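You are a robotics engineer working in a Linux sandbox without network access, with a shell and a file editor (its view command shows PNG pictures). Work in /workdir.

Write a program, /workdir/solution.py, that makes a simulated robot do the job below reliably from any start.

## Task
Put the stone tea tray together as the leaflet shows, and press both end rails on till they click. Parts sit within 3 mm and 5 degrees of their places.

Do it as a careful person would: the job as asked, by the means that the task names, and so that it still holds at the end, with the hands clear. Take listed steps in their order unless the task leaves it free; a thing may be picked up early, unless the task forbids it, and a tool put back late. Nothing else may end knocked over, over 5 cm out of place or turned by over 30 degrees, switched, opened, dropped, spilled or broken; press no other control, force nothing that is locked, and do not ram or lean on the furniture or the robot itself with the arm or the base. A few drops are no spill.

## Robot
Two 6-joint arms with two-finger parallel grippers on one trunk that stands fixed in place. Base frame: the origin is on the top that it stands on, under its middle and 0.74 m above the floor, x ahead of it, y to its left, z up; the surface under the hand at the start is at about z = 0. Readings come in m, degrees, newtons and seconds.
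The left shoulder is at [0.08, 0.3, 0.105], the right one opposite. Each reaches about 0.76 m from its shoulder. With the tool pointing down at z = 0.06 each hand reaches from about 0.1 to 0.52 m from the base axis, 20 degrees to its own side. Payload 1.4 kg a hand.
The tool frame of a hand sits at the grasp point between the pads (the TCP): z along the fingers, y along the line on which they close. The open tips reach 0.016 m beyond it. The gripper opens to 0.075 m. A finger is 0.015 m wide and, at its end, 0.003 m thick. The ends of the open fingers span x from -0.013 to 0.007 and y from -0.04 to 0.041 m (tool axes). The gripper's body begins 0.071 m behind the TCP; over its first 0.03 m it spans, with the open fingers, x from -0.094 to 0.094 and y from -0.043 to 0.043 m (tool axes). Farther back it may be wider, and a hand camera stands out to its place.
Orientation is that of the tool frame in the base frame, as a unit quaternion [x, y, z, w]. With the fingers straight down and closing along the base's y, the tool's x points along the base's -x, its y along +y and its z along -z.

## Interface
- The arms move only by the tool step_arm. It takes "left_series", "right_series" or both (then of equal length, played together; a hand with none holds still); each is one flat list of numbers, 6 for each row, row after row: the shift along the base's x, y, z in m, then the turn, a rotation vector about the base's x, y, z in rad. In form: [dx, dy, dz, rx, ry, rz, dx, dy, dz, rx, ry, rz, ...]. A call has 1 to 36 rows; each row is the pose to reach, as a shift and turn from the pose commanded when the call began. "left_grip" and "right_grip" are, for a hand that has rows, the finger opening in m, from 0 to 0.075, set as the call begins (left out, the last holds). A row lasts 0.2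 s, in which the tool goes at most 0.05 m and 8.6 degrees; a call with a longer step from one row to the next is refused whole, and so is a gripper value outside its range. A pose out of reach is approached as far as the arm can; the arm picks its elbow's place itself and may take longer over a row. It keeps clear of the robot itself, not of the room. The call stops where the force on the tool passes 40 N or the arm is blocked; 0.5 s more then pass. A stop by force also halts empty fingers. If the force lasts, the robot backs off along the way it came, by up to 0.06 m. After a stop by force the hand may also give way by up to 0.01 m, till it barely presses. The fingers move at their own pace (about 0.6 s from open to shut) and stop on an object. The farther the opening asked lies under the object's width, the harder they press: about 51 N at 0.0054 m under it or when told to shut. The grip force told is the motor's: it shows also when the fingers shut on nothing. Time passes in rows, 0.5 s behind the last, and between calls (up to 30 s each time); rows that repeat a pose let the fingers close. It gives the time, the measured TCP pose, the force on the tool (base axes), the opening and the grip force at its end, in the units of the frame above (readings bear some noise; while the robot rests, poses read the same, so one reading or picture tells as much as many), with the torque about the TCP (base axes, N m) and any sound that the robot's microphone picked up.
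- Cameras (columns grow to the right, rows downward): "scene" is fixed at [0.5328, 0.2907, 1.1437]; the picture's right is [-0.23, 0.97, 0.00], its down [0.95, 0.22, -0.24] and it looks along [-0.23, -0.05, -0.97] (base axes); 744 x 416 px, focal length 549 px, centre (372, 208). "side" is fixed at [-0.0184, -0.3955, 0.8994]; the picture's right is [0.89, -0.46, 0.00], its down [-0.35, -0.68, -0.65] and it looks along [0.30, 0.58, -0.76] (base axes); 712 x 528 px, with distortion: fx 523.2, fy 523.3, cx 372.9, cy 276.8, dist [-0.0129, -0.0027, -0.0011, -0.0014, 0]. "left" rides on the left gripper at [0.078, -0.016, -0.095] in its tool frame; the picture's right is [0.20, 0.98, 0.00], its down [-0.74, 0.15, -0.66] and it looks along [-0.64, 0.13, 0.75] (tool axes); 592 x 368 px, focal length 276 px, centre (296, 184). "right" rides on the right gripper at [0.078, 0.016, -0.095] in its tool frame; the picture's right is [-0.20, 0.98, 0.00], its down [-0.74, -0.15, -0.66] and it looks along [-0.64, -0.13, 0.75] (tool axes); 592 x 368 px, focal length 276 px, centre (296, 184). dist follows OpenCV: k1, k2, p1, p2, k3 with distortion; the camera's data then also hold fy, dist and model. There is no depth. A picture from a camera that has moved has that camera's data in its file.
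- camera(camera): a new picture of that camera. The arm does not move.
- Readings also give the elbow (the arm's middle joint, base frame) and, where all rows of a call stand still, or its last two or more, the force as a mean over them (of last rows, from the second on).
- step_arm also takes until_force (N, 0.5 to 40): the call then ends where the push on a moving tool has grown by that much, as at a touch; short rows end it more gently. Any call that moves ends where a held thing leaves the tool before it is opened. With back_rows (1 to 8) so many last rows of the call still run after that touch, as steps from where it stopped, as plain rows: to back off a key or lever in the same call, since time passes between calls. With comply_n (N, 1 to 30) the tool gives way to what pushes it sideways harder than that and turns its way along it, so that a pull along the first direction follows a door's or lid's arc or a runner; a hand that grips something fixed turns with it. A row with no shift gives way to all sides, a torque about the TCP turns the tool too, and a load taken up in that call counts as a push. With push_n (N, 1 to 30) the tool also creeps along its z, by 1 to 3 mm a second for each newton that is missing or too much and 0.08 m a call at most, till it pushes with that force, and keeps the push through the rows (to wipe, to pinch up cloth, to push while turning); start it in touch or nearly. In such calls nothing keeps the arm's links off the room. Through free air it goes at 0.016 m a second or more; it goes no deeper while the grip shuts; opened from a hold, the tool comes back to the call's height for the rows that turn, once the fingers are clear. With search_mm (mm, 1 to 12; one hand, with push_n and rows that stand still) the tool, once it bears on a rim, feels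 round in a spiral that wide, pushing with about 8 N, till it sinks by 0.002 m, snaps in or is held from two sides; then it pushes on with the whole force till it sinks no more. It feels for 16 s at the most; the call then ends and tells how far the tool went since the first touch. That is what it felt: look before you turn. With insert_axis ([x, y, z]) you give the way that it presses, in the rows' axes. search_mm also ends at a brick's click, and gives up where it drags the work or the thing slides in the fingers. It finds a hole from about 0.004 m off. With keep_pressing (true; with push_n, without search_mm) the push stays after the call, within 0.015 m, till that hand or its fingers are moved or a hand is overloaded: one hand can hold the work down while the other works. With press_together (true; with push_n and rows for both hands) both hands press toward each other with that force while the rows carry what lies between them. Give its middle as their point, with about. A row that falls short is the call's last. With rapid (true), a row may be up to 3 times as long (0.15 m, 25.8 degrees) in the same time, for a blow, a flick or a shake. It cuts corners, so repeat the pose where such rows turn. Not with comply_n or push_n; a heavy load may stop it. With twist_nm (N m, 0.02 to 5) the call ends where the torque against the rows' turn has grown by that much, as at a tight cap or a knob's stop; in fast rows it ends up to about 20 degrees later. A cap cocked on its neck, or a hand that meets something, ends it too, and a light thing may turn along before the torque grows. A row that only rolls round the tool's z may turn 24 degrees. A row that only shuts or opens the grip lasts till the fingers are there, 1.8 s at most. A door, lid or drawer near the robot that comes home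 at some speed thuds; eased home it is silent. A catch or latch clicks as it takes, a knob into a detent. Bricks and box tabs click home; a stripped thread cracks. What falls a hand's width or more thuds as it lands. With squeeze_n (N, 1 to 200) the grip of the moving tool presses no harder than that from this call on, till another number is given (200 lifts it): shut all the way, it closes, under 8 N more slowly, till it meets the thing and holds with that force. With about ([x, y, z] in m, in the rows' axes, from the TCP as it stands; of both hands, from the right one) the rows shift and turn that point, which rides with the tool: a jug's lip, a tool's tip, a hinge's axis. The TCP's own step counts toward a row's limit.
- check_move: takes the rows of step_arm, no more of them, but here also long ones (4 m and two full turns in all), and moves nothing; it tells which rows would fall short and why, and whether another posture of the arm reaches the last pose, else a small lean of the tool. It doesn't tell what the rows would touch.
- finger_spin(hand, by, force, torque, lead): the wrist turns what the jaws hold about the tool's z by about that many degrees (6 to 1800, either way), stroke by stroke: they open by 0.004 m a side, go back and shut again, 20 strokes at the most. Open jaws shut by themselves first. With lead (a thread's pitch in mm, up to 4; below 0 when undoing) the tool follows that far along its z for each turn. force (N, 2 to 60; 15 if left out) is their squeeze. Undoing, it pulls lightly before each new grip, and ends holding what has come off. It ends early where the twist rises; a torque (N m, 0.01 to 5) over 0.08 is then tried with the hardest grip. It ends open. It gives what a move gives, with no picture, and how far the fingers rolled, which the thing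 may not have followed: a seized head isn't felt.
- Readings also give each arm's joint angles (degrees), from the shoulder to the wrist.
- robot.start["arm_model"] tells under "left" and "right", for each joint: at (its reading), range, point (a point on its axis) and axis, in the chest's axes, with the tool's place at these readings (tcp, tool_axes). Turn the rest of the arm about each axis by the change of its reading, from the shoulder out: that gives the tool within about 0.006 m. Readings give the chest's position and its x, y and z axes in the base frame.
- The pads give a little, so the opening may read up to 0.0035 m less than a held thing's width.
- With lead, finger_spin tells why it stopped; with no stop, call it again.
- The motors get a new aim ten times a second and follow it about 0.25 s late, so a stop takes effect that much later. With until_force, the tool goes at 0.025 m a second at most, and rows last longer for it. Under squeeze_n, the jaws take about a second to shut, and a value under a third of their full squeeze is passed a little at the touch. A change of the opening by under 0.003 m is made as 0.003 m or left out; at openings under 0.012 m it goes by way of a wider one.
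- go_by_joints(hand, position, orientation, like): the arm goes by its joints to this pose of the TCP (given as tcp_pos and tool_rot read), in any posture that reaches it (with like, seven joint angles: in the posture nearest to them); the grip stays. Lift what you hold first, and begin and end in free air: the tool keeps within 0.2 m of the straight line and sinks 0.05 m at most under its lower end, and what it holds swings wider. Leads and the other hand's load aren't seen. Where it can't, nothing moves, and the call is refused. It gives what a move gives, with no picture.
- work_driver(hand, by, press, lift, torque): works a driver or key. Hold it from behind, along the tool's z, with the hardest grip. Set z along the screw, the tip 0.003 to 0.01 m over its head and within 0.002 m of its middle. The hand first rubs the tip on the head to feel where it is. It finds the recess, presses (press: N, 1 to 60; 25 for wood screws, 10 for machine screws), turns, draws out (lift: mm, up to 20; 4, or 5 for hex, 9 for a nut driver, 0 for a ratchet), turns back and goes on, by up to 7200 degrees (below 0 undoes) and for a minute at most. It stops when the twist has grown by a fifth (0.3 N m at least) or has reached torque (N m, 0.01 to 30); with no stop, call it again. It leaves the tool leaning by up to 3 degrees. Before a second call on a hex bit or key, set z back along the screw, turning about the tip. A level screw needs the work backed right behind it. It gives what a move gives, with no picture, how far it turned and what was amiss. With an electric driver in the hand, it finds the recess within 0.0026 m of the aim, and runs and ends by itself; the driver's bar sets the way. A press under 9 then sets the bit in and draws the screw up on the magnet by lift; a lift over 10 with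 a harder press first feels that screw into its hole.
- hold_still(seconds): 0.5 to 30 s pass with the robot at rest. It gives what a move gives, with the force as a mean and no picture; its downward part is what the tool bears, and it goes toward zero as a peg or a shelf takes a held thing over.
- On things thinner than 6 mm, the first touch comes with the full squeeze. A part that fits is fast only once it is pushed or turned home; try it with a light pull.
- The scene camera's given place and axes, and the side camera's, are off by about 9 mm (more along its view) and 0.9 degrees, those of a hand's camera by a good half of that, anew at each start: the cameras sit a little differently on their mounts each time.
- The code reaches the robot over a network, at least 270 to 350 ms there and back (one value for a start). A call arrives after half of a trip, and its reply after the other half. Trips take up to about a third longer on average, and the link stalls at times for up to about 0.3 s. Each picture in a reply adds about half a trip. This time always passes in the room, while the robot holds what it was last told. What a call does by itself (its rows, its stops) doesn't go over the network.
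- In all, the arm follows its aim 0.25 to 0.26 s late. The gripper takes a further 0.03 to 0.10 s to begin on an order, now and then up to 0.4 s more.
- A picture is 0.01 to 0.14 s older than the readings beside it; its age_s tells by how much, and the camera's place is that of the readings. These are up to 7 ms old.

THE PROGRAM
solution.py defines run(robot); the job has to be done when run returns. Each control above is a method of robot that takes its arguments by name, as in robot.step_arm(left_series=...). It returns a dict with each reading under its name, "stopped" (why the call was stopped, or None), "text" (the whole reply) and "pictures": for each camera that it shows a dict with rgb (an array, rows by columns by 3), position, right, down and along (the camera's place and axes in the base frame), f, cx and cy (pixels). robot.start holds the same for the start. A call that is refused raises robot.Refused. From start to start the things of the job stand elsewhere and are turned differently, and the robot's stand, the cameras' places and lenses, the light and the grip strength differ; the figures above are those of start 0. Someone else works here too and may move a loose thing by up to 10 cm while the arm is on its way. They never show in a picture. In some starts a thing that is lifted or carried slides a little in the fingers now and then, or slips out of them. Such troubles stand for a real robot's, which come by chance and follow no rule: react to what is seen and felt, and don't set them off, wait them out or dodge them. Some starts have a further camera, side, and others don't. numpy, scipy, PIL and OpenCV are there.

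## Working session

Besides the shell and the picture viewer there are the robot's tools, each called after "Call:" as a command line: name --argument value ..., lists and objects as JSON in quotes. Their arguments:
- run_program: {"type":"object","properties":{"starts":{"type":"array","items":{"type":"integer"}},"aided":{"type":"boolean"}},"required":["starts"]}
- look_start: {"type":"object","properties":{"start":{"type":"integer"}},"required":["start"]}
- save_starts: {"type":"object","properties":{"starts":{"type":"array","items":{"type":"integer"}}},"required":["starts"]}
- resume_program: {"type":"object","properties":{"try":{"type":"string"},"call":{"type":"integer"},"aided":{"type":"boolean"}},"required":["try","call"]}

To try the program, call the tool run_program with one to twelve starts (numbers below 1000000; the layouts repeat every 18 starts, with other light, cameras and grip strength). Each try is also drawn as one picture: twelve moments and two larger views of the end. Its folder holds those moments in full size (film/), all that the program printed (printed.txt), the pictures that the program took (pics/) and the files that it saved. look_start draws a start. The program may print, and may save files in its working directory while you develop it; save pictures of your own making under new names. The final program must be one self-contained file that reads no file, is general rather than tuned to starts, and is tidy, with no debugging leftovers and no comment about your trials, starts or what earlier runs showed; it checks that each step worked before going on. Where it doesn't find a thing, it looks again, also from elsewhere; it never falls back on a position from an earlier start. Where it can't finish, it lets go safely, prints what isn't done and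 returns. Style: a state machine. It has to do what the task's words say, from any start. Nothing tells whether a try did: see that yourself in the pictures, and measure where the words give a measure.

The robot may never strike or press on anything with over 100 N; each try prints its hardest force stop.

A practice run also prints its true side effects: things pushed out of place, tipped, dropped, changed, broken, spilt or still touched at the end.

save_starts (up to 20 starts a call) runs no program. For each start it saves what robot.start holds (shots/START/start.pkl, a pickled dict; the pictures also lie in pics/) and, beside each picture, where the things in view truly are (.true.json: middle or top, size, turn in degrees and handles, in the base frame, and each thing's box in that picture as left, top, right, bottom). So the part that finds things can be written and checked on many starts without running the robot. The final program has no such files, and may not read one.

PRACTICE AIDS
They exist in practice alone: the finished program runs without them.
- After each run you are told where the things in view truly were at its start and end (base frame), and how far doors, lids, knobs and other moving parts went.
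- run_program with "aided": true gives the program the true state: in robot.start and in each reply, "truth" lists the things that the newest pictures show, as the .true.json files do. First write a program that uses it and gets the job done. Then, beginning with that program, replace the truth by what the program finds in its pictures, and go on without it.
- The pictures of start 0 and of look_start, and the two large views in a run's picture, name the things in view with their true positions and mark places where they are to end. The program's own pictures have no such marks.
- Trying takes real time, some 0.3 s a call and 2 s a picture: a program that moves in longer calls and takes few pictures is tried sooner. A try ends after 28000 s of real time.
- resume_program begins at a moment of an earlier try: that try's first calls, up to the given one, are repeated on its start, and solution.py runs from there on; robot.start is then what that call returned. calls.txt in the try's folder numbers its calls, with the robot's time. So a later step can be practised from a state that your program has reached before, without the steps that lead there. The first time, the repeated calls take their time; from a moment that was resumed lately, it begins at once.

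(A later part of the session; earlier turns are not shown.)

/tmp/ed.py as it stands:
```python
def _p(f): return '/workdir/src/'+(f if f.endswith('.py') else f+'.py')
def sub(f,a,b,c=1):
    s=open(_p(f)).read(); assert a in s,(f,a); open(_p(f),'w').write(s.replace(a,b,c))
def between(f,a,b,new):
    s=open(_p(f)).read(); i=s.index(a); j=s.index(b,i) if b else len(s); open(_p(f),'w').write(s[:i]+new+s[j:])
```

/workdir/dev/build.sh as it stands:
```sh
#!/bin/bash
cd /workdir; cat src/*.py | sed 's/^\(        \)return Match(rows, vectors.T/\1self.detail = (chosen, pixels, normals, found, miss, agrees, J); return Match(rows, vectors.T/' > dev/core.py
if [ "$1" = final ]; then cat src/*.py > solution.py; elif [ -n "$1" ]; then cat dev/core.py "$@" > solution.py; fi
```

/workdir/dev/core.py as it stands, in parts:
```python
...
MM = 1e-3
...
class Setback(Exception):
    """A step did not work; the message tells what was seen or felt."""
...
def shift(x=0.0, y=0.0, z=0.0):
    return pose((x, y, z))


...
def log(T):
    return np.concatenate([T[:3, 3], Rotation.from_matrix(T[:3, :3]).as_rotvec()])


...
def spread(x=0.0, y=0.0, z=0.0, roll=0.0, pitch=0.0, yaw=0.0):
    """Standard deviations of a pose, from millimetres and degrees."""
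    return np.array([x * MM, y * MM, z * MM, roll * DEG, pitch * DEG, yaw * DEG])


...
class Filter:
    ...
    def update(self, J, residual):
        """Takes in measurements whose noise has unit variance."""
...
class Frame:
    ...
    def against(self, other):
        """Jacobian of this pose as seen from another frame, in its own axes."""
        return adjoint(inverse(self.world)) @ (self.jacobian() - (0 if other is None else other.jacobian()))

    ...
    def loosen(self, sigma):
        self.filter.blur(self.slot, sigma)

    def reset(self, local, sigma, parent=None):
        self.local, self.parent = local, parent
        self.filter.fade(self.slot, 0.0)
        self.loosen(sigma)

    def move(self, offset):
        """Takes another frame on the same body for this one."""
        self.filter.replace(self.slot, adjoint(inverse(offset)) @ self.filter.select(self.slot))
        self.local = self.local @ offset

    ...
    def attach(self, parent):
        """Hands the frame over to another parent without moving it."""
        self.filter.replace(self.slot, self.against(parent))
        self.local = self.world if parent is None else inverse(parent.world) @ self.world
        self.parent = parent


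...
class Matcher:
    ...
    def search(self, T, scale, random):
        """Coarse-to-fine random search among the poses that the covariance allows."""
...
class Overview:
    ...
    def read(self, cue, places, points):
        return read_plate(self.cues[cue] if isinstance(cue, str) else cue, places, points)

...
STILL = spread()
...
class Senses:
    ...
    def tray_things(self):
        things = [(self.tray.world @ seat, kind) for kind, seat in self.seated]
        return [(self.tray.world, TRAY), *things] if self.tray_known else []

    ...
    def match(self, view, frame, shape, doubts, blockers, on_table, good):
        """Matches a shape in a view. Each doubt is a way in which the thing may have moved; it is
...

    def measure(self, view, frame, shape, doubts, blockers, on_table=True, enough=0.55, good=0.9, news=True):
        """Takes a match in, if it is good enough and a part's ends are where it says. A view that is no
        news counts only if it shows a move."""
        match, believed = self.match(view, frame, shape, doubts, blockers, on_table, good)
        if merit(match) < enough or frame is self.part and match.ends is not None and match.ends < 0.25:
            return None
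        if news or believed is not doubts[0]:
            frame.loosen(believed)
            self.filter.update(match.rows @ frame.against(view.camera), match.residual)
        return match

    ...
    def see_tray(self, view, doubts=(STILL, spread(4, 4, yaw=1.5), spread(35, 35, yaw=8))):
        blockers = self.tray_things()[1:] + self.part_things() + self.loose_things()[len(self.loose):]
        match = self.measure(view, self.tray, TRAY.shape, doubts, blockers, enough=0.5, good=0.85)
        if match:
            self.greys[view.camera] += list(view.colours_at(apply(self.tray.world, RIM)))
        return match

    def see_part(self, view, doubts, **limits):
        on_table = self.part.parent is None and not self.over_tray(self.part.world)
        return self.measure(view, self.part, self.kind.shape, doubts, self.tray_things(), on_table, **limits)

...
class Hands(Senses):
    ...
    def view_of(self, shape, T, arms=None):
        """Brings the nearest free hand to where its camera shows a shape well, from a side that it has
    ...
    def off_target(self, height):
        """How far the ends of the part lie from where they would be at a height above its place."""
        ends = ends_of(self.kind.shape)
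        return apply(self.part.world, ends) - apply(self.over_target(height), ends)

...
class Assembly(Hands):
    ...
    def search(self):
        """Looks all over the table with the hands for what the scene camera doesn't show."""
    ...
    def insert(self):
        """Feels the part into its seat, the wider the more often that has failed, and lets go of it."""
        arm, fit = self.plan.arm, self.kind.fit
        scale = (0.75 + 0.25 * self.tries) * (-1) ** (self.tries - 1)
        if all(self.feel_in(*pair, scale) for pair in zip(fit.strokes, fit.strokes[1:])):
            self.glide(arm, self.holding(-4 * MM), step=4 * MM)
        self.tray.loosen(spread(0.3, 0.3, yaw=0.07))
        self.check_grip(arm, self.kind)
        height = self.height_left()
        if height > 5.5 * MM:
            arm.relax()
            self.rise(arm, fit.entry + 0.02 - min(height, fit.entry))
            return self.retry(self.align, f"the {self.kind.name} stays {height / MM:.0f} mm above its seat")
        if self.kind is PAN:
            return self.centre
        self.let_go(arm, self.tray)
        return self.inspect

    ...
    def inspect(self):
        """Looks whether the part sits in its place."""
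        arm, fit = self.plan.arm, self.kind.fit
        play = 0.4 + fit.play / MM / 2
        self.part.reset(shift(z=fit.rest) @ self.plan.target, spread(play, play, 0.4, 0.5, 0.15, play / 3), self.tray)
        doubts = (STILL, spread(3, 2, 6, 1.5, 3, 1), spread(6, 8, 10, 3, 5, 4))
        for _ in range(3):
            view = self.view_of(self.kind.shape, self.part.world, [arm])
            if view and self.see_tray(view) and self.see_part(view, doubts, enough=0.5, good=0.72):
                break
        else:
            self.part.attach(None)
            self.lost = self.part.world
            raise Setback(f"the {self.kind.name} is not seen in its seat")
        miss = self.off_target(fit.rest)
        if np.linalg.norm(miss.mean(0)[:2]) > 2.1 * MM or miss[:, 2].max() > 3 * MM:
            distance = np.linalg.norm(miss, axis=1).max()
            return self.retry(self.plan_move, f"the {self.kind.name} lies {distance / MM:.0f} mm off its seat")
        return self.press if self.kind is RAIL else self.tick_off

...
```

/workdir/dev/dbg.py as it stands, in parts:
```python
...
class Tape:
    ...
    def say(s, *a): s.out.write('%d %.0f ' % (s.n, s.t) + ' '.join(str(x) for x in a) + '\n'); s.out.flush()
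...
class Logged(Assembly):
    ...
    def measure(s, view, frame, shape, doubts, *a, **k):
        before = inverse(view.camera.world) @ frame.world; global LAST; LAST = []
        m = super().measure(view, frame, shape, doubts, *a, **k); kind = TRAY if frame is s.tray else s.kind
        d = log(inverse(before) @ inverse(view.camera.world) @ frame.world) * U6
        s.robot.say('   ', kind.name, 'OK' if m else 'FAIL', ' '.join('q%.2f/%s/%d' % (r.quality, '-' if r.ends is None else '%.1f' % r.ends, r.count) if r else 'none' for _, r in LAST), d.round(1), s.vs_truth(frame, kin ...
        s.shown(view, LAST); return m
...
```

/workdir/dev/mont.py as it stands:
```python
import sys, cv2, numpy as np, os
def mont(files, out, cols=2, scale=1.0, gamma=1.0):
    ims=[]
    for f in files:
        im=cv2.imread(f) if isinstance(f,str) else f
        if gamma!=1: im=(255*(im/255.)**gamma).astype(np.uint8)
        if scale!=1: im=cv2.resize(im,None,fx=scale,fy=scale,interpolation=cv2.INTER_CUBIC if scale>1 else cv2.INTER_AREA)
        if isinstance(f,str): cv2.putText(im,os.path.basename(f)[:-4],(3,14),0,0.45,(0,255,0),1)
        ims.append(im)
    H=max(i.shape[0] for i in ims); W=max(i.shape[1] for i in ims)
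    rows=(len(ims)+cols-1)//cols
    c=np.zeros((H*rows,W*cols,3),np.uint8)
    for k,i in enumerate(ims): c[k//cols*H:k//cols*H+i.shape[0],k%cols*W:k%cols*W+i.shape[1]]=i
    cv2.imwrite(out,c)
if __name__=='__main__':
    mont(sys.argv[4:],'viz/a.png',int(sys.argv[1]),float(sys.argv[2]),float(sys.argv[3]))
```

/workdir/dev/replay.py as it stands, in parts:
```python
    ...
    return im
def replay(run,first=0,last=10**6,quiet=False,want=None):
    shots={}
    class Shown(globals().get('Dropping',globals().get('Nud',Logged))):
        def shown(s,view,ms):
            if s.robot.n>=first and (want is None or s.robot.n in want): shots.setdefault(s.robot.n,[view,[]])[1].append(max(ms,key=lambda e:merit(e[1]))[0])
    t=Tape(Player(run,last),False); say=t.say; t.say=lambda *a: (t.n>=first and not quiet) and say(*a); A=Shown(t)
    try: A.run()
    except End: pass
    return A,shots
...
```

```bash
cd /workdir && python3 dev/replay.py 043_start18 199,229,274,397 2>&1 | tail -5; cat src/b_shapes.py | sed -n 1,140p
```

```text
    try: A.run()
         ~~~~~^^
  File "core", line 1985, in run
  File "core", line 2551, in approach
NameError: name 'BLIND' is not defined


# ---------------------------------------------------------------- shapes

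Edge = namedtuple("Edge", "start end inward on_top contrast")
UP = np.array([0.0, 0, 1])
RED, BLUE, YELLOW = np.array([1.0, 0, 0]), np.array([0.0, 0, 1]), np.array([0.0, 1, -1])
SIGNS = (1, -1)


class Shape:
    """Solid boxes and sampled edges of a thing, given in millimetres.

    The origin is the middle of the underside and x runs lengthwise. Each edge points inward
    to its own face; `contrast` tells whether that face has more (1) or less (-1) of the
    shape's colour than the table behind it, and a top face is lighter than the side below it.
    `vague` is how far the rounding of an edge may seem to shift it, and `pegs` are pale spots.
    """

    def __init__(self, boxes, edges, colour, vague=0.1, pegs=()):
        self.boxes = np.sort(np.array(boxes, float), axis=1) * MM
        self.low, self.high = self.boxes[:, 0].min(0), self.boxes[:, 1].max(0)
        self.corners = np.array(list(itertools.product(*zip(self.low, self.high))))
        self.colour, self.vague, self.pegs = colour, vague * MM, np.reshape(pegs, (-1, 3)) * MM
        rows = []
        for number, edge in enumerate(edges):
            start, run = np.array(edge.start, float), np.subtract(edge.end, edge.start)
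            length = np.linalg.norm(run)
            count = int(np.clip(length / 2.5, 1, 4 + length / 9))
            rows += [[*(start + run * (k + 1) / (count + 1)) * MM, *run / length, *edge.inward,
                      edge.on_top, edge.contrast, number] for k in range(count)]
        rows = np.array(rows).reshape(-1, 12)
        self.points, self.directions, self.inward = rows[:, :3], rows[:, 3:6], rows[:, 6:9]
        self.on_top, self.contrast, self.edge = rows[:, 9] > 0, rows[:, 10], rows[:, 11].astype(int)


def outline(x0, x1, y, z, contrast, on_top=True, hollow=False, corner=0):
    """The edges of a level rectangle: of a top face, of a hole in one, or of a foot."""
    sense = -1 if hollow else 1
    sides = [((x0 + corner, s * y, z), (x1 - corner, s * y, z), (0, -s * sense, 0)) for s in SIGNS]
    ends = [((x, corner - y, z), (x, y - corner, z), (s * sense, 0, 0)) for x, s in ((x0, 1), (x1, -1))]
    return [Edge(a, b, inward if on_top else UP, on_top, contrast) for a, b, inward in sides + ends]


def bar_shape(length, width, height, bevel, colour, contrast, pegs=()):
    x, y = length / 2, width / 2
    edges = outline(-x, x, y - bevel, height, contrast) + outline(-x, x, y, 1, 0, on_top=False)
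    return Shape([[(-x, -y, 0), (x, y, height)]], edges, colour, 0.15 + bevel / 3, pegs)


TOOTH_ENDS = [-95.5] + [notch + s * 7 for notch in range(-75, 76, 25) for s in (-1, 1)] + [95.5]
TEETH = list(zip(TOOTH_ENDS[::2], TOOTH_ENDS[1::2]))
NOTCHES = list(zip(TOOTH_ENDS[1::2], TOOTH_ENDS[2::2]))


def bearer_shape():
    boxes, edges = [[(-95.5, -6, 0), (95.5, 6, 11)]], outline(-95.5, 95.5, 6, 2.2, 0, on_top=False)
    for x0, x1 in TEETH:
        boxes.append([(x0, -6, 11), (x1, 6, 17.8)])
        edges += outline(x0, x1, 6, 17.8, 1)
    for x0, x1 in NOTCHES:
        edges += outline(x0, x1, 6, 11, 1)
    return Shape(boxes, edges, YELLOW)


def comb_shape():
    """A bearer on its side."""
    boxes = [[(-95.5, -1.5, 0), (95.5, 9.5, 12)]] + [[(x0, -9.5, 0), (x1, -1.5, 12)] for x0, x1 in TEETH]
    corners = [(x, y) for x0, x1 in TEETH for x, y in ((x0, -1.5), (x0, -9), (x1, -9), (x1, -1.5))]
    corners = np.array([(x, y, 12) for x, y in corners + [(95.5, 9.5), (-95.5, 9.5), corners[0]]])
    edges = [Edge(a, b, np.cross(UP, np.sign(b - a)), True, 1) for a, b in zip(corners, corners[1:])]
    return Shape(boxes, edges + [Edge((-95.5, 9.5, 1), (95.5, 9.5, 1), UP, False, 0)], YELLOW, 0.2)


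def pan_shape():
    boxes = [[(-118, -85, 0), (118, 85, 1.5)], [(-24.1, -3.3, 1.5), (24.1, 3.3, 18.9)]]
    boxes += [[(117 * s, -75, 0), (118.3 * s, 75, 18.7)] for s in SIGNS]
    boxes += [[(-108, 84 * s, 0), (108, 85 * s, 18.7)] for s in SIGNS]
    rim = [edge._replace(on_top=False) for edge in outline(-118.3, 118.3, 85, 18.7, 1, corner=14)]
    fin = outline(-24.1, 24.1, 3.3, 18.9, -1, corner=1) + outline(-24.5, 24.5, 3.8, 1.5, -1, on_top=False, corner=1)
    return Shape(boxes, rim + fin, BLUE, 0.3)


def tray_shape():
    boxes = [[(-135, -102, 0), (135, 102, 8)]]
    edges = outline(-135, 135, 102, 54, -1) + outline(-135, 135, 102, 2.3, -1, on_top=False)
    for s in SIGNS:
        boxes += [[(121 * s, -102, 0), (135 * s, 102, 54)], [(-135, 88 * s, 0), (135, 102 * s, 30)],
                  [(-135, 96 * s, 0), (135, 102 * s, 54)]]
        edges.append(Edge((121 * s, -88, 54), (121 * s, 88, 54), (s, 0, 0), True, 0))
        for x0, x1 in ((-121, -76.5), (-63.5, 63.5), (76.5, 121)):
            boxes.append([(x0, 88 * s, 0), (x1, 102 * s, 54)])
            edges.append(Edge((x0, 88 * s, 54), (x1, 88 * s, 54), (0, s, 0), True, 0))
        for t in SIGNS:
            edges.append(Edge((135 * t, 102 * s, 2), (135 * t, 102 * s, 54), (-t, -s, 0), False, 0))
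            edges.append(Edge((63.5 * t, 96 * s, 54), (76.5 * t, 96 * s, 54), (0, s, 0), True, 1))
            edges += [Edge((x * t, 88 * s, 54), (x * t, 96 * s, 54), (side * t, 0, 0), True, 1)
                      for x, side in ((63.5, -1), (76.5, 1))]
            for out in (turn("z", angle)[:3, 0] for angle in range(0, 360, 60)):
                rim = np.array([120 * t, 95 * s, 54]) + 3.4 * out
                edges.append(Edge(rim - np.cross(UP, out), rim + np.cross(UP, out), out, True, 1))
    return Shape(boxes, edges, RED)


FINGER_OUTER = np.array([(6.0, 3.1, 13.0), (6.2, 7.5, -12.0), (6.2, 23.0, -49.1), (3.0, 26.4, -56.6)])
FINGER_INNER = np.array([(-7.3, 0, 11.8), (-17.6, 0.05, 0.7), (-35.3, 1.3, -19.2)])
FINGER_SOLIDS = (np.vstack([FINGER_OUTER[:2], FINGER_INNER[:2], (6, 0, 16), (6, 3, 16), (-7, 0, 16), (6, 0, -12)]),
                 np.vstack([FINGER_OUTER[1:], FINGER_INNER[1:], (6, 0, -12), (7, 0, -62), (7, 26, -62),
                            (-70, 1.5, -60)]))
PALM = np.array(list(itertools.product((-60, 7.5), (-66, 66), (-60, -85))))


def finger_shape(gap):
    edges = []
    for s in SIGNS:
        outer, inner = ((line + (0, gap / 2 / MM, 0)) * (1, s, 1) for line in (FINGER_OUTER, FINGER_INNER))
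        edges += [Edge(a, b, (0, -s, 0), False, -1) for a, b in zip(outer, outer[1:])]
        if gap > 0.05:
            edges += [Edge(a, b, (0, s, 0), False, -1) for a, b in zip(inner, inner[1:])]
    return Shape([[(0, 0, 0), (0, 0, 0)]], edges, RED, 0)


@dataclass
class Grip:
    """How a part is taken: how far from its middle, how far above its underside, and its width there.
    The spare offsets do for carrying it, but not for putting it in."""
    offsets: tuple
    depth: float
    width: float
    spare: tuple = ()


@dataclass
class Stroke:
    """A stage of putting a part in. In so many rows it comes to `goal`: the heights of its leading
    and its trailing end above the seat, and its shift towards the leading end. Meanwhile it feels
    for its opening in waves along it, across it and about the leading end, given as (width, rows)."""
    rows: int
    goal: tuple
    along: tuple = (0, 1)
```

```bash
cd /workdir && sed -n 140,232p src/b_shapes.py; sed -i "s/^def replay(run,first=0/BLIND=True\ndef replay(run,first=0/" dev/replay.py; python3 dev/replay.py 043_start18 199,229,274,397 2>&1 | tail -5
```

```text
    along: tuple = (0, 1)
    across: tuple = (0, 1)
    about: tuple = (0, 1)


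@dataclass
class Fit:
    """How a part goes in: the tray guides it from `entry` above its seat, and it comes to rest
    at `rest` with `play` to each side."""
    entry: float
    rest: float
    play: float
    strokes: tuple


@dataclass(eq=False)
class Kind:
    """A sort of thing, the height at which it lies about, and its seats in the tray. A part that
    has fallen over is a kind of its own, with the pose of the `upright` part in its frame."""
    name: str
    shape: Shape
    wood: str = None
    rest: float = 0
    grip: Grip = None
    fit: Fit = None
    seats: list = ()
    upright: np.ndarray = None


def notches(*numbers):
    return [shift(0, (number - 4) * 25 * MM, 41 * MM) for number in numbers]


def crosswise(x, z):
    return [shift(s * x * MM, 0, z * MM) @ turn("z", 90) for s in SIGNS]


PAN_FIT = Fit(46 * MM, 0, 3 * MM, (Stroke(0, (48, 48, 0)), Stroke(7, (37, 37, 0), (1.5, 7), (1.5, 5))))
BEARER_FIT = Fit(24 * MM, 0, 0.5 * MM, (Stroke(0, (26, 30, -2.5)),
                                        Stroke(21, (21.5, 29, -2.5), across=(3.2, 7)),
                                        Stroke(14, (17, 28, -2.5), across=(4.5, 7)),
                                        Stroke(3, (17, 26, 2)),
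                                        Stroke(18, (13, 16, 1.5), about=(1.1, 7))))
SLAT_FIT = Fit(13 * MM, 0, 1 * MM, (Stroke(0, (15, 19, -4)),
                                    Stroke(3, (8, 18, -4)),
                                    Stroke(3, (8, 17, 3)),
                                    Stroke(4, (8, 9, 3)),
                                    Stroke(16, (0, 2, 0), across=(2, 7), about=(0.5, 11))))
RAIL_FIT = Fit(11 * MM, 1.5 * MM, 0.4 * MM, (Stroke(0, (11.5, 18, -1.3)),
                                             Stroke(64, (5, 18, -1.3), (4.2, 7), (3, 30)),
                                             Stroke(3, (4, 13, -0.5)),
                                             Stroke(32, (2, 3, 0), (0.9, 5), about=(1.2, 8))))
BEARER_GRIP = Grip((37.5 * MM,), 4 * MM, 12 * MM, (-37.5 * MM, 62.5 * MM, -62.5 * MM))
SLAT_GRIP = Grip((0,), 3.5 * MM, 13 * MM, (45 * MM, -45 * MM, 95 * MM, -95 * MM))
RAIL_GRIP = Grip((45 * MM, 70 * MM, -45 * MM, -70 * MM), 4 * MM, 30 * MM)
HAND = Kind("hand", Shape([[(-34, -22, -12), (11, 22, 20)], [(-55, -31, -35), (11, 31, -12)],
                           [(-75, -41, -60), (12, 41, -35)], [(-99, -50, -200), (20, 50, -60)],
                           [(20, -41, -133), (111, 41, -80)]], [], RED))
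BUMP = Kind("unseen obstacle", Shape([[(-10, -2, 0), (10, 2, 30)]], [], RED))
TRAY = Kind("stone tray", tray_shape())
LEAFLET = Kind("leaflet", Shape([[(0, -210, 0), (120, 210, 330)]], [], BLUE))
WALL = Kind("tray wall", Shape([[(-88, -7, 0), (88, 7, 54)]], [], RED),
            grip=Grip((0, 40 * MM, -40 * MM), 40 * MM, 14 * MM))
WALLS = [shift(y=s * 95 * MM) for s in SIGNS] + crosswise(128, 0)
BLOCK = Kind("rail block", bar_shape(110, 40, 14, 0, YELLOW, 1), "pale")
PAN = Kind("drip pan", pan_shape(), None, 0, Grip((0,), 6 * MM, 8 * MM), PAN_FIT, [shift(z=8.3 * MM)])
BEARER = Kind("bearer", bearer_shape(), "pale", 0, BEARER_GRIP, BEARER_FIT, crosswise(70, 30))
PALE_SLAT = Kind("pale slat", bar_shape(240, 13, 13, 0, YELLOW, 1), "pale", 0, SLAT_GRIP, SLAT_FIT,
                 notches(1, 3, 4, 5, 7))
DARK_SLAT = Kind("dark slat", bar_shape(240, 13, 13, 0.15, RED, -1), "dark", 0, SLAT_GRIP, SLAT_FIT, notches(2, 6))
RAIL = Kind("end rail", bar_shape(204, 30, 12, 0.35, RED, -1), "dark", 13 * MM, RAIL_GRIP, RAIL_FIT, crosswise(120, 54))
LEAFLET_STEPS = (PAN, BEARER, PALE_SLAT, DARK_SLAT, RAIL)


def fallen(kind, shape, roll):
    """The postures of a part that has rolled on to its side or its back."""
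    width, height = (shape.high - shape.low)[1:]
    upright = shift(z=height / 2) @ turn("x", roll) @ shift(z=-(width if roll == 90 else height) / 2)
    grip = Grip(kind.grip.offsets + kind.grip.spare, max(3 * MM, height - 12 * MM), width)
    lying = Kind(kind.name, shape, kind.wood, 0, grip, kind.fit, upright=upright)
    return [(lying, turn("z", end)) for end in range(0, 360, 2 * roll)]


def tipped(side):
    """A rail that leans on its pegs and one long edge."""
    return shift(0, side * 11 * MM) @ turn("x", -side * 42) @ shift(0, -side * 15 * MM)


POSTURES = {kind: [(kind, shift(z=kind.rest / 2))] for kind in LEAFLET_STEPS}
POSTURES[BEARER] += fallen(BEARER, comb_shape(), 90) + fallen(BEARER, bar_shape(191, 12, 19, 0, YELLOW, 1), 180)
POSTURES[RAIL] += [(RAIL, tipped(side)) for side in SIGNS]
POSTURES[RAIL] += fallen(RAIL, bar_shape(204, 12, 30, 0.35, RED, -1, [(95 * s, 13, 15) for s in SIGNS]), 90)
POSTURES[RAIL] += fallen(RAIL, bar_shape(204, 30, 12, 0.35, RED, -1, [(95 * s, 0, 20) for s in SIGNS]), 180)
Setback: the fingers read 0 mm, so they don't hold the pale slat.
Setback: the pale slat stays 6 mm above its seat.
Setback: the pale slat stays 6 mm above its seat.
Setback: the pale slat lies 24 mm off its seat.
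Setback: the pale slat had to be moved to make room for the fingers.
```

View /workdir/viz/a.png

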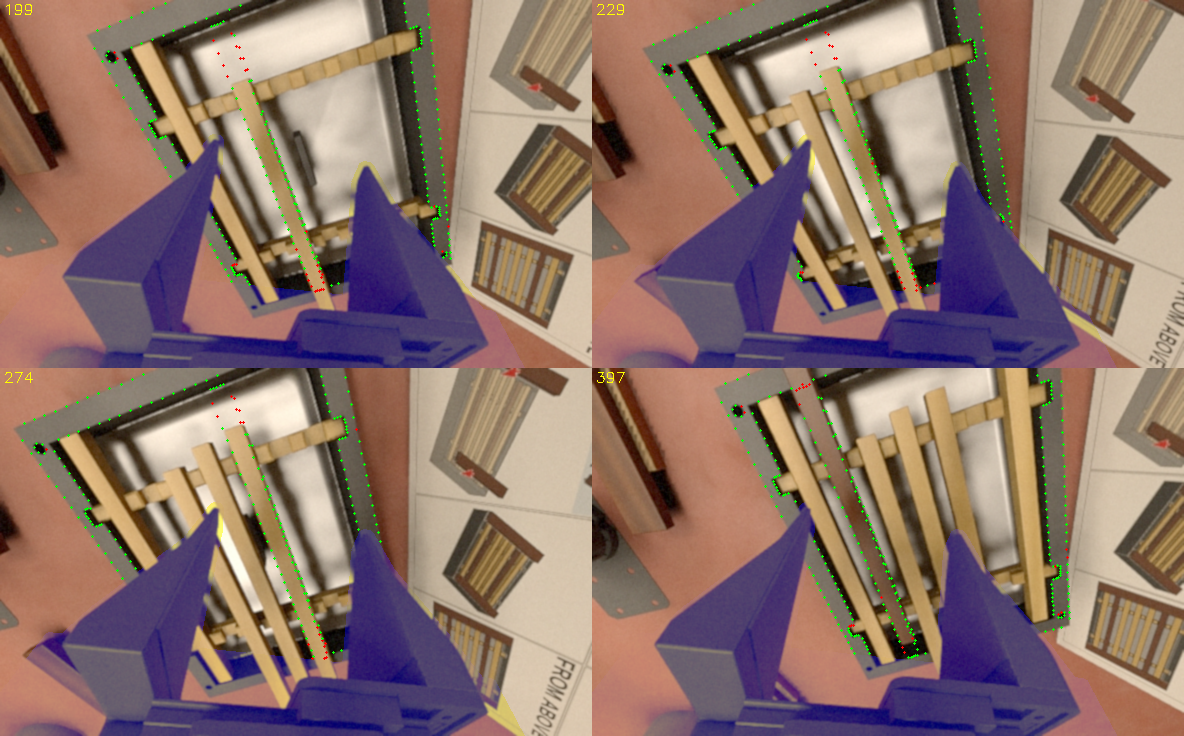

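```bash
cd /workdir && python3 dev/replay.py 043_start7 429,472 2>&1 | tail -1; cat > /tmp/hs.py <<'E'
import sys,glob,re,collections,numpy as np
H=collections.defaultdict(list)
for p in sys.argv[1:]:
  for f in sorted(glob.glob(f'/workdir/runs/{p}*/log.txt')):
    L=open(f).read().split('\n'); kind=None
    for i,l in enumerate(L):
        m=re.search(r'plan (.*?) (left|right) cost',l)
        if m: kind=m.group(1)
        if 'INSPECT' in l:
            hs=[x for x in L[max(0,i-4):i] if ' height ' in x]
            nx=[x for x in L[i:i+6] if kind and kind+' OK' in x]
            if hs and nx: H[kind].append((float(hs[-1].split('height')[1].split()[0]),'TILT' in nx[0],f.split('/')[-2],l.split()[0]))
for k,v in H.items():
    a=np.array([x[0] for x in v if not x[1]]); print(k,len(a),np.percentile(a,[0,5,50,95,99,100]).round(1),[x for x in v if x[1] or x[0]>2.2])
E
python3 /tmp/hs.py 033 036 038 042
```

```text
Setback: neither hand has room to take the dark slat.
bearer 80 [-1.4 -0.9 -0.4  0.6  1.5  2. ] []
pale slat 199 [-2.1 -1.4 -0.6  0.4  1.5  1.9] []
dark slat 78 [-2.  -1.4 -0.7  0.4  3.5  5. ] [(5.0, False, '033_start103', '411'), (3.0, False, '033_start105', '405')]
end rail 76 [-0.9 -0.1  0.7  1.8  2.1  2.3] [(2.3, False, '033_start100', '401')]
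```

View /workdir/viz/a.png

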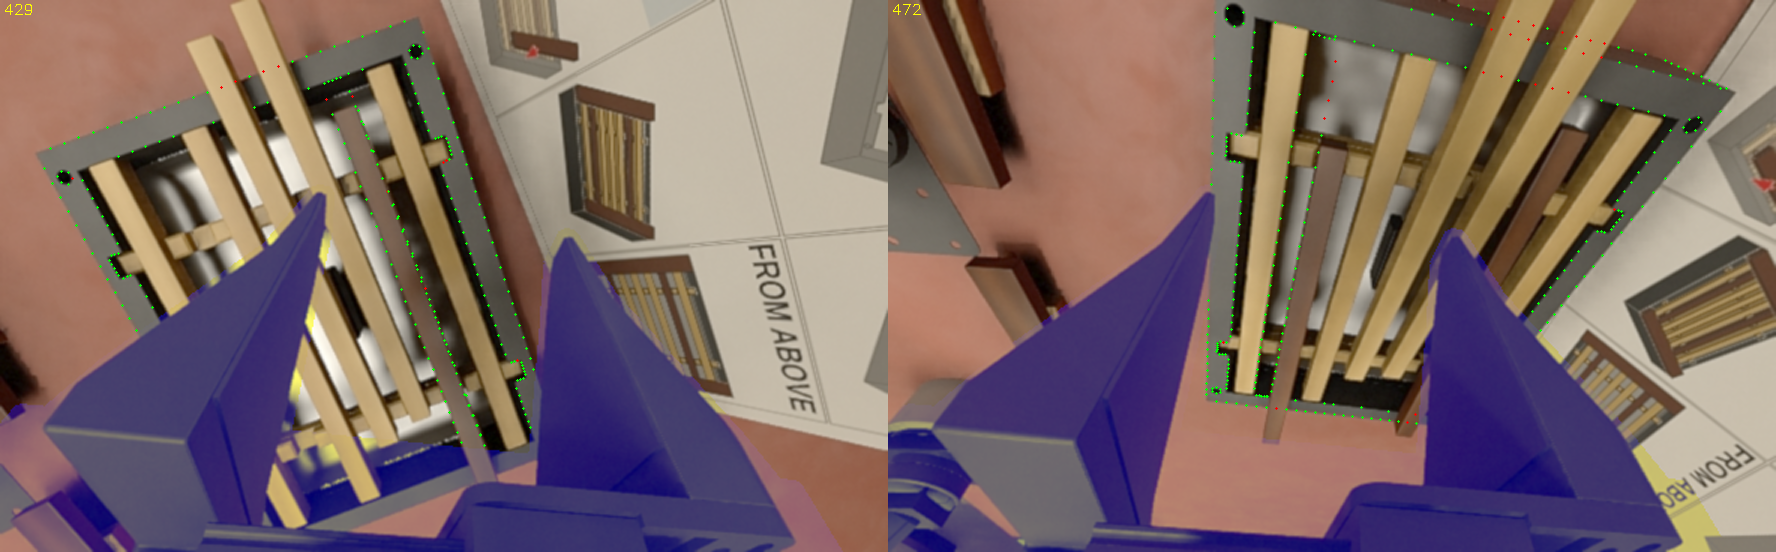

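```bash
cd /workdir && grep -h -B3 "CENTRE" runs/03[368]*/log.txt | grep " height" | awk '{print $4}' | sort -n | tr '\n' ' '; echo; grep -h "stays" runs/03[368]*/log.txt runs/042*/log.txt | cut -d' ' -f3- | sort | uniq -c; grep -h "off its seat\|not seen in" runs/03[368]*/log.txt | cut -d' ' -f3- | sort | uniq -c
cat > /tmp/e1.py <<'E'
exec(open('/tmp/ed.py').read())
sub('g_senses','''on_table=True, enough=0.55, good=0.9, news=True):
        """Takes a match in, if it is good enough and a part's ends are where it says. A view that is no
        news counts only if it shows a move."""''','''on_table=True, enough=0.55, good=0.9, ends=0.25, news=True):
        """Takes a match in, if it is good enough and a part's ends are where it says. A view that is no
        news counts only if it shows a move."""''')
sub('g_senses','match.ends < 0.25','match.ends < ends')
sub('h_job','''        self.part.reset(shift(z=fit.rest) @ self.plan.target, spread(play, play, 0.4, 0.5, 0.15, play / 3), self.tray)
        doubts = (STILL, spread(3, 2, 6, 1.5, 3, 1), spread(6, 8, 10, 3, 5, 4))
        for _ in range(3):
            view = self.view_of(self.kind.shape, self.part.world, [arm])
            if view and self.see_tray(view) and self.see_part(view, doubts, enough=0.5, good=0.72):
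                break
        else:
            self.part.attach(None)
            self.lost = self.part.world
            raise Setback(f"the {self.kind.name} is not seen in its seat")
        miss = self.off_target(fit.rest)
''','''        doubts = (STILL, spread(3, 2, 6, 1.5, 3, 1), spread(6, 8, 10, 3, 5, 4))
        for _ in range(3):
            self.part.reset(seat, spread(play, play, 0.4, 0.5, 0.15, play / 3), self.tray)
            view = self.view_of(self.kind.shape, self.part.world, [arm])
            seen = view and self.see_tray(view) and self.see_part(view, doubts, enough=0.5, good=0.72, ends=0.58)
            miss = self.off_target(fit.rest)
            if seen and miss[:, 2].min() > -4 * MM:
                break
        else:
            self.part.attach(None)
            self.lost = self.seat
            raise Setback(f"the {self.kind.name} is not seen in its seat")
''')
sub('h_job','''        play = 0.4 + fit.play / MM / 2
''','''        seat, play = shift(z=fit.rest) @ self.plan.target, 0.4 + fit.play / MM / 2
''')
E
python3 /tmp/e1.py; grep -n "news\b" src/*.py | grep -v '"""'
```

```text
-0.6 -0.3 -0.3 -0.2 -0.2 -0.1 -0.1 -0.0 0.0 0.0 0.0 0.0 0.1 0.1 0.1 0.1 0.1 0.2 0.2 0.2 0.2 0.2 0.3 0.3 0.4 0.4 0.5 0.5 0.5 0.5 0.6 0.7 1.1 1.2 1.2 1.4 
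      1 SETBACK the bearer stays 14 mm above its seat
      1 SETBACK the bearer stays 19 mm above its seat
      2 SETBACK the bearer stays 20 mm above its seat
      1 SETBACK the bearer stays 25 mm above its seat
      3 SETBACK the bearer stays 26 mm above its seat
      1 SETBACK the bearer stays 27 mm above its seat
      1 SETBACK the bearer stays 28 mm above its seat
      1 SETBACK the dark slat stays 6 mm above its seat
      2 SETBACK the end rail stays 10 mm above its seat
      1 SETBACK the end rail stays 12 mm above its seat
      4 SETBACK the end rail stays 13 mm above its seat
      4 SETBACK the end rail stays 14 mm above its seat
      2 SETBACK the hand stays 41 mm from its place at the end rail
      1 SETBACK the hand stays 45 mm from its place at the end rail
      4 SETBACK the pale slat stays 10 mm above its seat
      3 SETBACK the pale slat stays 11 mm above its seat
      2 SETBACK the pale slat stays 6 mm above its seat
      1 SETBACK the pale slat stays 7 mm above its seat
      2 SETBACK the pale slat stays 9 mm above its seat
      3 SETBACK the drip pan lies 2 mm off its seat
      4 SETBACK the drip pan lies 3 mm off its seat
src/g_senses.py:97:    def measure(self, view, frame, shape, doubts, blockers, on_table=True, enough=0.55, good=0.9, ends=0.25, news=True):
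src/g_senses.py:103:        if news or believed is not doubts[0]:
src/g_senses.py:147:    def see_held(self, view, news):
src/g_senses.py:151:        return self.see_part(view, slides, enough=0.45, good=0.75, news=news)
```

```bash
cd /workdir && python3 - <<'E'
exec(open('/tmp/ed.py').read())
sub('h_job','if height > 5.5 * MM:','if height > fit.rest + 2.8 * MM:')
sub('g_senses','''    def measure(self, view, frame, shape, doubts, blockers, on_table=True, enough=0.55, good=0.9, ends=0.25, news=True):
''','''    def measure(self, view, frame, shape, doubts, blockers, on_table=True, enough=0.55, good=0.9, ends=0.25, news=True):
''')
E
awk 'length>120{print FILENAME": "FNR}' src/*.py
# test: blind; in one start the touch check is switched off too, so that inspect alone has to catch it
cat > /tmp/along2.py <<'E'
class Nud(Logged):
    did = set(); blind = False; cheat = False
    def approach(s):
        n = len(s.todo)
        s.blind = False
        if 'slat' in s.kind.name and n not in s.did and not s.relayed:
            s.did.add(n); d = [40, -15, 20, -40, 15, -22, 28, -28][n % 8] * MM
            s.blind = True; s.robot.say('FAKE shift', d, 'numb', NUMB); s.part.move(shift(d))
        return super().approach()
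    def height_left(s):
        h = super().height_left()
        return min(h, 2 * MM) if NUMB and s.blind and h < 8 * MM else h
    def straddle(s, arm, kind, frame, pick, see, wider=0):
        if s.blind:
            def see(view):
                m, _ = s.match(view, s.part, s.kind.shape, [spread(0, 2, yaw=1)], s.tray_things(), True, 0.8)
                if m: s.part.loosen(spread(0, 2, yaw=1)); s.filter.update(m.rows @ s.part.against(view.camera), m.residual)
                return True
            wider = 0
        return super().straddle(arm, kind, frame, pick, see, wider)
def run(robot):
    global NUMB
    tape = Tape(robot); t = [t for t in robot.start['truth'] if t['name'] == 'stone tea tray'][0]; NUMB = t['centre'][1] > 0.2
    try: Nud(tape).run()
    except Exception: tape.say(traceback.format_exc()); raise
Logged.STOP = staticmethod(lambda s, name: len(s.todo) <= 2)
E
dev/build.sh dev/dbg.py /tmp/along2.py
```

```text
(no output)
```

Call:
run_program --starts '[18,7,5,10]' --aided true

```text
start 18: the program ran to its end; ended at 1740 s after 643 calls; force stops 0; side effects: none; picture: runs/044_start18/film.png
truly, at the start (base frame, m): stone tea tray middle [0.372, 0.24, 0.027], turned -85.0 degrees; drip pan middle [0.33, 0.49, 0.01], turned 0.0 degrees; notched bearer middle [0.257, 0.62, 0.01], turned -90.0 degrees; notched bearer middle [0.407, 0.662, 0.01], turned -95.0 degrees; pale slat middle [0.371, -0.013, 0.007], turned -3.0 degrees; dark slat middle [0.249, -0.105, 0.007], turned 0.0 degrees; pale slat middle [0.342, 0.047, 0.007], turned -6.0 degrees; pale slat middle [0.44, -0.252, 0.007], turned 16.0 degrees; pale slat middle [0.311, -0.068, 0.007], turned 1.0 degrees; dark slat middle [0.339, -0.146, 0.007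], turned 2.0 degrees; pale slat middle [0.336, -0.18, 0.007], turned 0.0 degrees; end rail middle [0.155, 0.388, 0.015], turned -6.0 degrees; end rail middle [0.141, 0.084, 0.015], turned 14.0 degrees; tea tray leaflet middle [0.615, 0.241, 0.133], turned -94.0 degrees; rail block middle [0.155, 0.388, 0.007], turned -96.0 degrees; yellow tea caddy middle [0.32, -0.62, 0.017], turned -90.0 degrees
truly, at the end (base frame, m): stone tea tray middle [0.372, 0.24, 0.027], turned -85.0 degrees; drip pan middle [0.372, 0.24, 0.018], turned -85.0 degrees; notched bearer middle [0.379, 0.17, 0.04], turned -85.0 degrees; notched bearer middle [0.366, 0.31, 0.04], turned -85.0 degrees; pale slat middle [0.348, 0.239, 0.048], turned -85.0 degrees; dark slat middle [0.323, 0.237, 0.048], turned -85.0 degrees; pale slat middle [0.298, 0.233, 0.048], turned -85.0 degrees; pale slat middle [0.448, 0.247, 0.048], turned 95.0 degrees; pale slat middle [0.372, 0.241, 0.048], turned -85.0 degrees; dark slat middle [0.422, 0.246, 0.048], turned 95.0 degrees; pale slat middle [0.397, 0.243, 0.048], turned 95.0 degrees; end rail middle [0.155, 0.388, 0.015], turned -6.0 degrees; end rail middle [0.141, 0.084, 0.015], turned 14.0 degrees; tea tray leaflet middle [0.615, 0.241, 0.133], turned -94.0 degrees; rail block middle [0.155, 0.388, 0.007], turned -96.0 degrees; rail block middle [0.141, 0.084, 0.007], turned -76.0 degrees
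Setback: the pale slat is not seen in its seat.
Setback: the pale slat is not seen in its seat.
Setback: the pale slat lies 6 mm off its seat.
Setback: the pale slat is not under the hand.
Setback: the pale slat is not seen in its seat.
Setback: the pale slat lies 7 mm off its seat.
Setback: the pale slat is not under the hand.
Setback: the pale slat is not seen in its seat.
Setback: the pale slat stays 9 mm above its seat.
Setback: the pale slat is not seen in its seat.
Setback: the dark slat is not seen in its seat.
Setback: the dark slat lies 23 mm off its seat.
Setback: the fingers read 0 mm, so they don't hold the dark slat.

start 7: the program ran to its end; ended at 1203 s after 448 calls; force stops 0; side effects: none; picture: runs/044_start7/film.png
truly, at the start (base frame, m): stone tea tray middle [0.367, 0.24, 0.027], turned -97.0 degrees; drip pan middle [0.319, 0.491, 0.01], turned 1.0 degrees; notched bearer middle [0.37, 0.616, 0.01], turned 92.0 degrees; notched bearer middle [0.41, 0.73, 0.01], turned 34.0 degrees; pale slat middle [0.332, -0.002, 0.007], turned 5.0 degrees; dark slat middle [0.459, -0.121, 0.007], turned -178.0 degrees; pale slat middle [0.272, 0.053, 0.007], turned 7.0 degrees; pale slat middle [0.38, -0.214, 0.007], turned 3.0 degrees; pale slat middle [0.345, -0.063, 0.007], turned -3.0 degrees; dark slat middle [0.37, -0.286, 0.007], turned 175.0 degrees; pale slat middle [0.318, -0.169, 0.007], turned -2.0 degrees; end rail middle [0.141, 0.375, 0.015], turned -3.0 degrees; end rail middle [0.117, 0.112, 0.015], turned 0.0 degrees; rail block middle [0.141, 0.375, 0.007], turned -93.0 degrees; yellow tea caddy middle [0.32, -0.62, 0.017], turned -90.0 degrees; green tea caddy middle [0.22, -0.62, 0.017], turned -90.0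 degrees
truly, at the end (base frame, m): stone tea tray middle [0.367, 0.24, 0.027], turned -97.0 degrees; drip pan middle [0.368, 0.242, 0.018], turned -97.0 degrees; notched bearer middle [0.376, 0.31, 0.04], turned 83.0 degrees; notched bearer middle [0.359, 0.171, 0.04], turned 83.0 degrees; pale slat middle [0.398, 0.278, 0.056], turned -97.0 degrees; dark slat middle [0.415, 0.221, 0.054], turned -97.0 degrees; pale slat middle [0.44, 0.213, 0.054], turned -97.0 degrees; pale slat middle [0.297, 0.278, 0.055], turned 83.0 degrees; pale slat middle [0.371, 0.272, 0.055], turned -97.0 degrees; dark slat middle [0.325, 0.295, 0.056], turned -97.0 degrees; pale slat middle [0.347, 0.278, 0.055], turned 83.0 degrees; end rail middle [0.141, 0.375, 0.015], turned -3.0 degrees; end rail middle [0.117, 0.112, 0.015], turned 0.0 degrees; rail block middle [0.141, 0.375, 0.007], turned -93.0 degrees; rail block middle [0.117, 0.112, 0.007], turned -90.0 degrees; tea tray leaflet middle [0.604, 0.299, 0.133], turned -92.0 degrees
Setback: the left arm was stopped: stopped in row 3 (left hand): the held thing left the tool; the commanded pose is now the measured one.
Setback: the pale slat stays 9 mm above its seat.
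Setback: the right arm was stopped: stopped in row 5 (right hand): the held thing left the tool; the commanded pose is now the measured one.
Setback: the right arm was stopped: stopped in row 8 (right hand): the held thing left the tool; the commanded pose is now the measured one.

start 5: the program ran to its end; ended at 1727 s after 710 calls; force stops 0; side effects: none; picture: runs/044_start5/film.png
truly, at the start (base frame, m): stone tea tray middle [0.387, 0.176, 0.027], turned -90.0 degrees; drip pan middle [0.398, 0.428, 0.01], turned 0.0 degrees; notched bearer middle [0.469, 0.573, 0.01], turned -99.0 degrees; notched bearer middle [0.244, 0.636, 0.01], turned 148.0 degrees; pale slat middle [0.39, -0.051, 0.007], turned 5.0 degrees; dark slat middle [0.452, -0.356, 0.007], turned 156.0 degrees; pale slat middle [0.365, 0.012, 0.007], turned -2.0 degrees; pale slat middle [0.364, -0.274, 0.007], turned -1.0 degrees; pale slat middle [0.356, -0.13, 0.007], turned 6.0 degrees; dark slat middle [0.37, -0.177, 0.007], turned 0.0 degrees; pale slat middle [0.495, -0.218, 0.007], turned -174.0 degrees; end rail middle [0.206, 0.297, 0.015], turned 24.0 degrees; end rail middle [0.154, 0.055, 0.015], turned 0.0 degrees; rail block middle [0.206, 0.297, 0.007], turned -66.0 degrees; tea tray leaflet middle [0.64, 0.297, 0.133], turned -88.0 degrees; rail block middle [0.154, 0.055, 0.007], turned -90.0 degrees
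truly, at the end (base frame, m): stone tea tray middle [0.387, 0.176, 0.027], turned -90.0 degrees; drip pan middle [0.387, 0.176, 0.018], turned -90.0 degrees; notched bearer middle [0.386, 0.105, 0.04], turned -90.0 degrees; notched bearer middle [0.387, 0.246, 0.04], turned 89.0 degrees; pale slat middle [0.412, 0.176, 0.048], turned -90.0 degrees; dark slat middle [0.336, 0.176, 0.048], turned -90.0 degrees; pale slat middle [0.461, 0.174, 0.048], turned -90.0 degrees; pale slat middle [0.361, 0.177, 0.048], turned 90.0 degrees; pale slat middle [0.386, 0.176, 0.048], turned 90.0 degrees; dark slat middle [0.436, 0.175, 0.048], turned 89.0 degrees; pale slat middle [0.311, 0.177, 0.048], turned -90.0 degrees; end rail middle [0.206, 0.297, 0.015], turned 24.0 degrees; end rail middle [0.154, 0.055, 0.015], turned 0.0 degrees; rail block middle [0.206, 0.297, 0.007], turned -66.0 degrees; rail block middle [0.154, 0.055, 0.007], turned -90.0 degrees; tea tray leaflet middle [0.64, 0.297, 0.133], turned -88.0 degrees
Setback: the pale slat stays 6 mm above its seat.
Setback: the pale slat stays 5 mm above its seat.
Setback: the pale slat stays 6 mm above its seat.
Setback: the pale slat doesn't go in with this grasp.
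Setback: the pale slat is not under the hand.
Setback: the left arm can't reach there.
Setback: the pale slat stays 8 mm above its seat.
Setback: the pale slat stays 7 mm above its seat.
Setback: the pale slat stays 8 mm above its seat.
Setback: the pale slat doesn't go in with this grasp.
Setback: the pale slat stays 6 mm above its seat.
Setback: the pale slat stays 6 mm above its seat.
Setback: the pale slat stays 7 mm above its seat.
Setback: the pale slat stays 6 mm above its seat.
Setback: the pale slat doesn't go in with this grasp.
Setback: the pale slat stays 6 mm above its seat.
Setback: the pale slat stays 4 mm above its seat.
Setback: the pale slat stays 4 mm above its seat.
Setback: the pale slat doesn't go in with this grasp.
Setback: the dark slat stays 4 mm above its seat.
Setback: the dark slat stays 3 mm above its seat.
Setback: the dark slat stays 3 mm above its seat.
Setback: the dark slat doesn't go in with this grasp.
Setback: the dark slat stays 9 mm above its seat.
Setback: the dark slat stays 7 mm above its seat.
Setback: the dark slat stays 6 mm above its seat.
Setback: the dark slat doesn't go in with this grasp.

start 10: the program ran to its end; ended at 1921 s after 753 calls; force stops 0; side effects: none; picture: runs/044_start10/film.png
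truly, at the start (base frame, m): stone tea tray middle [0.414, 0.157, 0.027], turned 86.0 degrees; drip pan middle [0.377, 0.429, 0.01], turned 4.0 degrees; notched bearer middle [0.383, 0.577, 0.01], turned 92.0 degrees; notched bearer middle [0.436, 0.685, 0.01], turned -42.0 degrees; pale slat middle [0.392, -0.061, 0.007], turned -4.0 degrees; dark slat middle [0.356, -0.137, 0.007], turned -4.0 degrees; pale slat middle [0.362, -0.016, 0.007], turned 4.0 degrees; pale slat middle [0.502, -0.32, 0.007], turned -167.0 degrees; pale slat middle [0.386, -0.098, 0.007], turned 0.0 degrees; dark slat middle [0.399, -0.177, 0.007], turned 2.0 degrees; pale slat middle [0.348, -0.243, 0.007], turned -4.0 degrees; end rail middle [0.27, 0.202, 0.012], turned -179.0 degrees; end rail middle [0.166, 0.068, 0.015], turned -18.0 degrees; rail block middle [0.215, 0.295, 0.007], turned -90.0 degrees; tea tray leaflet middle [0.678, 0.113, 0.133], turned -94.0 degrees; rail block middle [0.166, 0.068, 0.007], turned -108.0 degrees
truly, at the end (base frame, m): stone tea tray middle [0.414, 0.157, 0.027], turned 86.0 degrees; drip pan middle [0.413, 0.158, 0.018], turned -94.0 degrees; notched bearer middle [0.418, 0.227, 0.04], turned 86.0 degrees; notched bearer middle [0.41, 0.087, 0.04], turned -94.0 degrees; pale slat middle [0.439, 0.155, 0.048], turned -93.0 degrees; dark slat middle [0.464, 0.155, 0.048], turned -93.0 degrees; pale slat middle [0.489, 0.153, 0.048], turned 87.0 degrees; pale slat middle [0.339, 0.161, 0.048], turned -93.0 degrees; pale slat middle [0.414, 0.156, 0.048], turned -93.0 degrees; dark slat middle [0.364, 0.159, 0.048], turned 87.0 degrees; pale slat middle [0.389, 0.158, 0.048], turned 87.0 degrees; end rail middle [0.27, 0.202, 0.012],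 turned -179.0 degrees; end rail middle [0.166, 0.068, 0.015], turned -18.0 degrees; rail block middle [0.215, 0.295, 0.007], turned -90.0 degrees; rail block middle [0.166, 0.068, 0.007], turned -108.0 degrees; tea tray leaflet middle [0.678, 0.113, 0.133], turned -94.0 degrees
Setback: the bearer is not under the hand.
Setback: the pale slat stays 8 mm above its seat.
Setback: the pale slat stays 6 mm above its seat.
Setback: the pale slat stays 5 mm above its seat.
Setback: the pale slat doesn't go in with this grasp.
Setback: the pale slat stays 3 mm above its seat.
Setback: the pale slat stays 4 mm above its seat.
Setback: the pale slat stays 4 mm above its seat.
Setback: the pale slat doesn't go in with this grasp.
Setback: the pale slat stays 6 mm above its seat.
Setback: the pale slat stays 3 mm above its seat.
Setback: the pale slat stays 3 mm above its seat.
Setback: the pale slat doesn't go in with this grasp.
Setback: the pale slat stays 4 mm above its seat.
Setback: the pale slat stays 3 mm above its seat.
Setback: the pale slat stays 4 mm above its seat.
Setback: the pale slat doesn't go in with this grasp.
Setback: the pale slat stays 4 mm above its seat.
Setback: the pale slat stays 4 mm above its seat.
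Setback: the pale slat stays 4 mm above its seat.
Setback: the pale slat doesn't go in with this grasp.
Setback: the dark slat stays 9 mm above its seat.
Setback: the dark slat stays 9 mm above its seat.
Setback: the dark slat stays 8 mm above its seat.
Setback: the dark slat doesn't go in with this grasp.
Setback: the dark slat stays 6 mm above its seat.
Setback: the dark slat stays 4 mm above its seat.
Setback: the dark slat stays 4 mm above its seat.
Setback: the dark slat doesn't go in with this grasp.
```

```bash
cd /workdir && grep -A4 "INSPECT" runs/044_start7/log.txt | grep "slat\|off " | cut -c1-170; n=$(grep -A4 INSPECT runs/044_start7/log.txt | grep "slat OK" | cut -d' ' -f1 | head -4 | paste -sd,); sed -i "s/^BLIND=True/BLIND=NUMB=True/" dev/replay.py; python3 dev/replay.py 044_start7 $n 2>&1 | tail -1
```

```text
102 279    off [1.  1.4 0.3] ends z [0.2 0.4]
127 349    off [-0.5  0.  -0.3] ends z [-0.4 -0.1]
149 408    off [-0.4  0.5 -0.3] ends z [-0.2 -0.4]
180 479     pale slat OK q0.93/0.8/88 [-0.8  0.3  0.  -0.2 -0.  -0.2] true-est [20.5  3.9 15.   0.2] TILT 4
180 479    off [0.4 0.8 0. ] ends z [0. 0.]
205 547     pale slat FAIL q0.75/0.4/95 q0.78/0.4/95 q0.85/0.5/95 [ 0.  0. -0. -0.  0.  0.] true-est [-40.7   4.1  15.9   0. ] TILT 4
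205 547    off [0. 0. 0.] ends z [0. 0.]
233 608     pale slat FAIL q0.78/0.4/95 q0.81/0.4/95 q0.80/0.5/95 [ 0.  0. -0.  0.  0. -0.] true-est [30.4 -3.4 15.9 -0. ] TILT 4
233 608    off [0. 0. 0.] ends z [0. 0.]
269 708     pale slat OK q0.84/0.8/89 [ 0.5  1.   0.2 -0.2 -0.  -0.3] true-est [-35.    2.4  15.8   0.3] TILT 4
269 708    off [ 0.9 -0.7  0.1] ends z [0.1 0.2]
334 888     pale slat FAIL q0.83/0.4/95 [ 0.  0.  0.  0.  0. -0.] true-est [27.4 -3.9 14.9 -0. ] TILT 4
334 888    off [0. 0. 0.] ends z [0. 0.]
381 1017     dark slat OK q0.92/1.0/88 [ 0.8  0.   0.  -0.  -0.  -0.1] true-est [-15.4  -3.6  13.9   0.1] TILT 4
381 1017    off [0.1 0.8 0. ] ends z [0. 0.]
446 1198     dark slat FAIL q0.80/0.5/95 [-0.  0.  0. -0.  0.  0.] true-est [48.2 -5.2 16.8 -0. ] TILT 4
446 1198    off [0. 0. 0.] ends z [0. 0.]
Setback: the right arm was stopped: stopped in row 5 (right hand): the held thing left the tool; the commanded pose is now the measured one.
```

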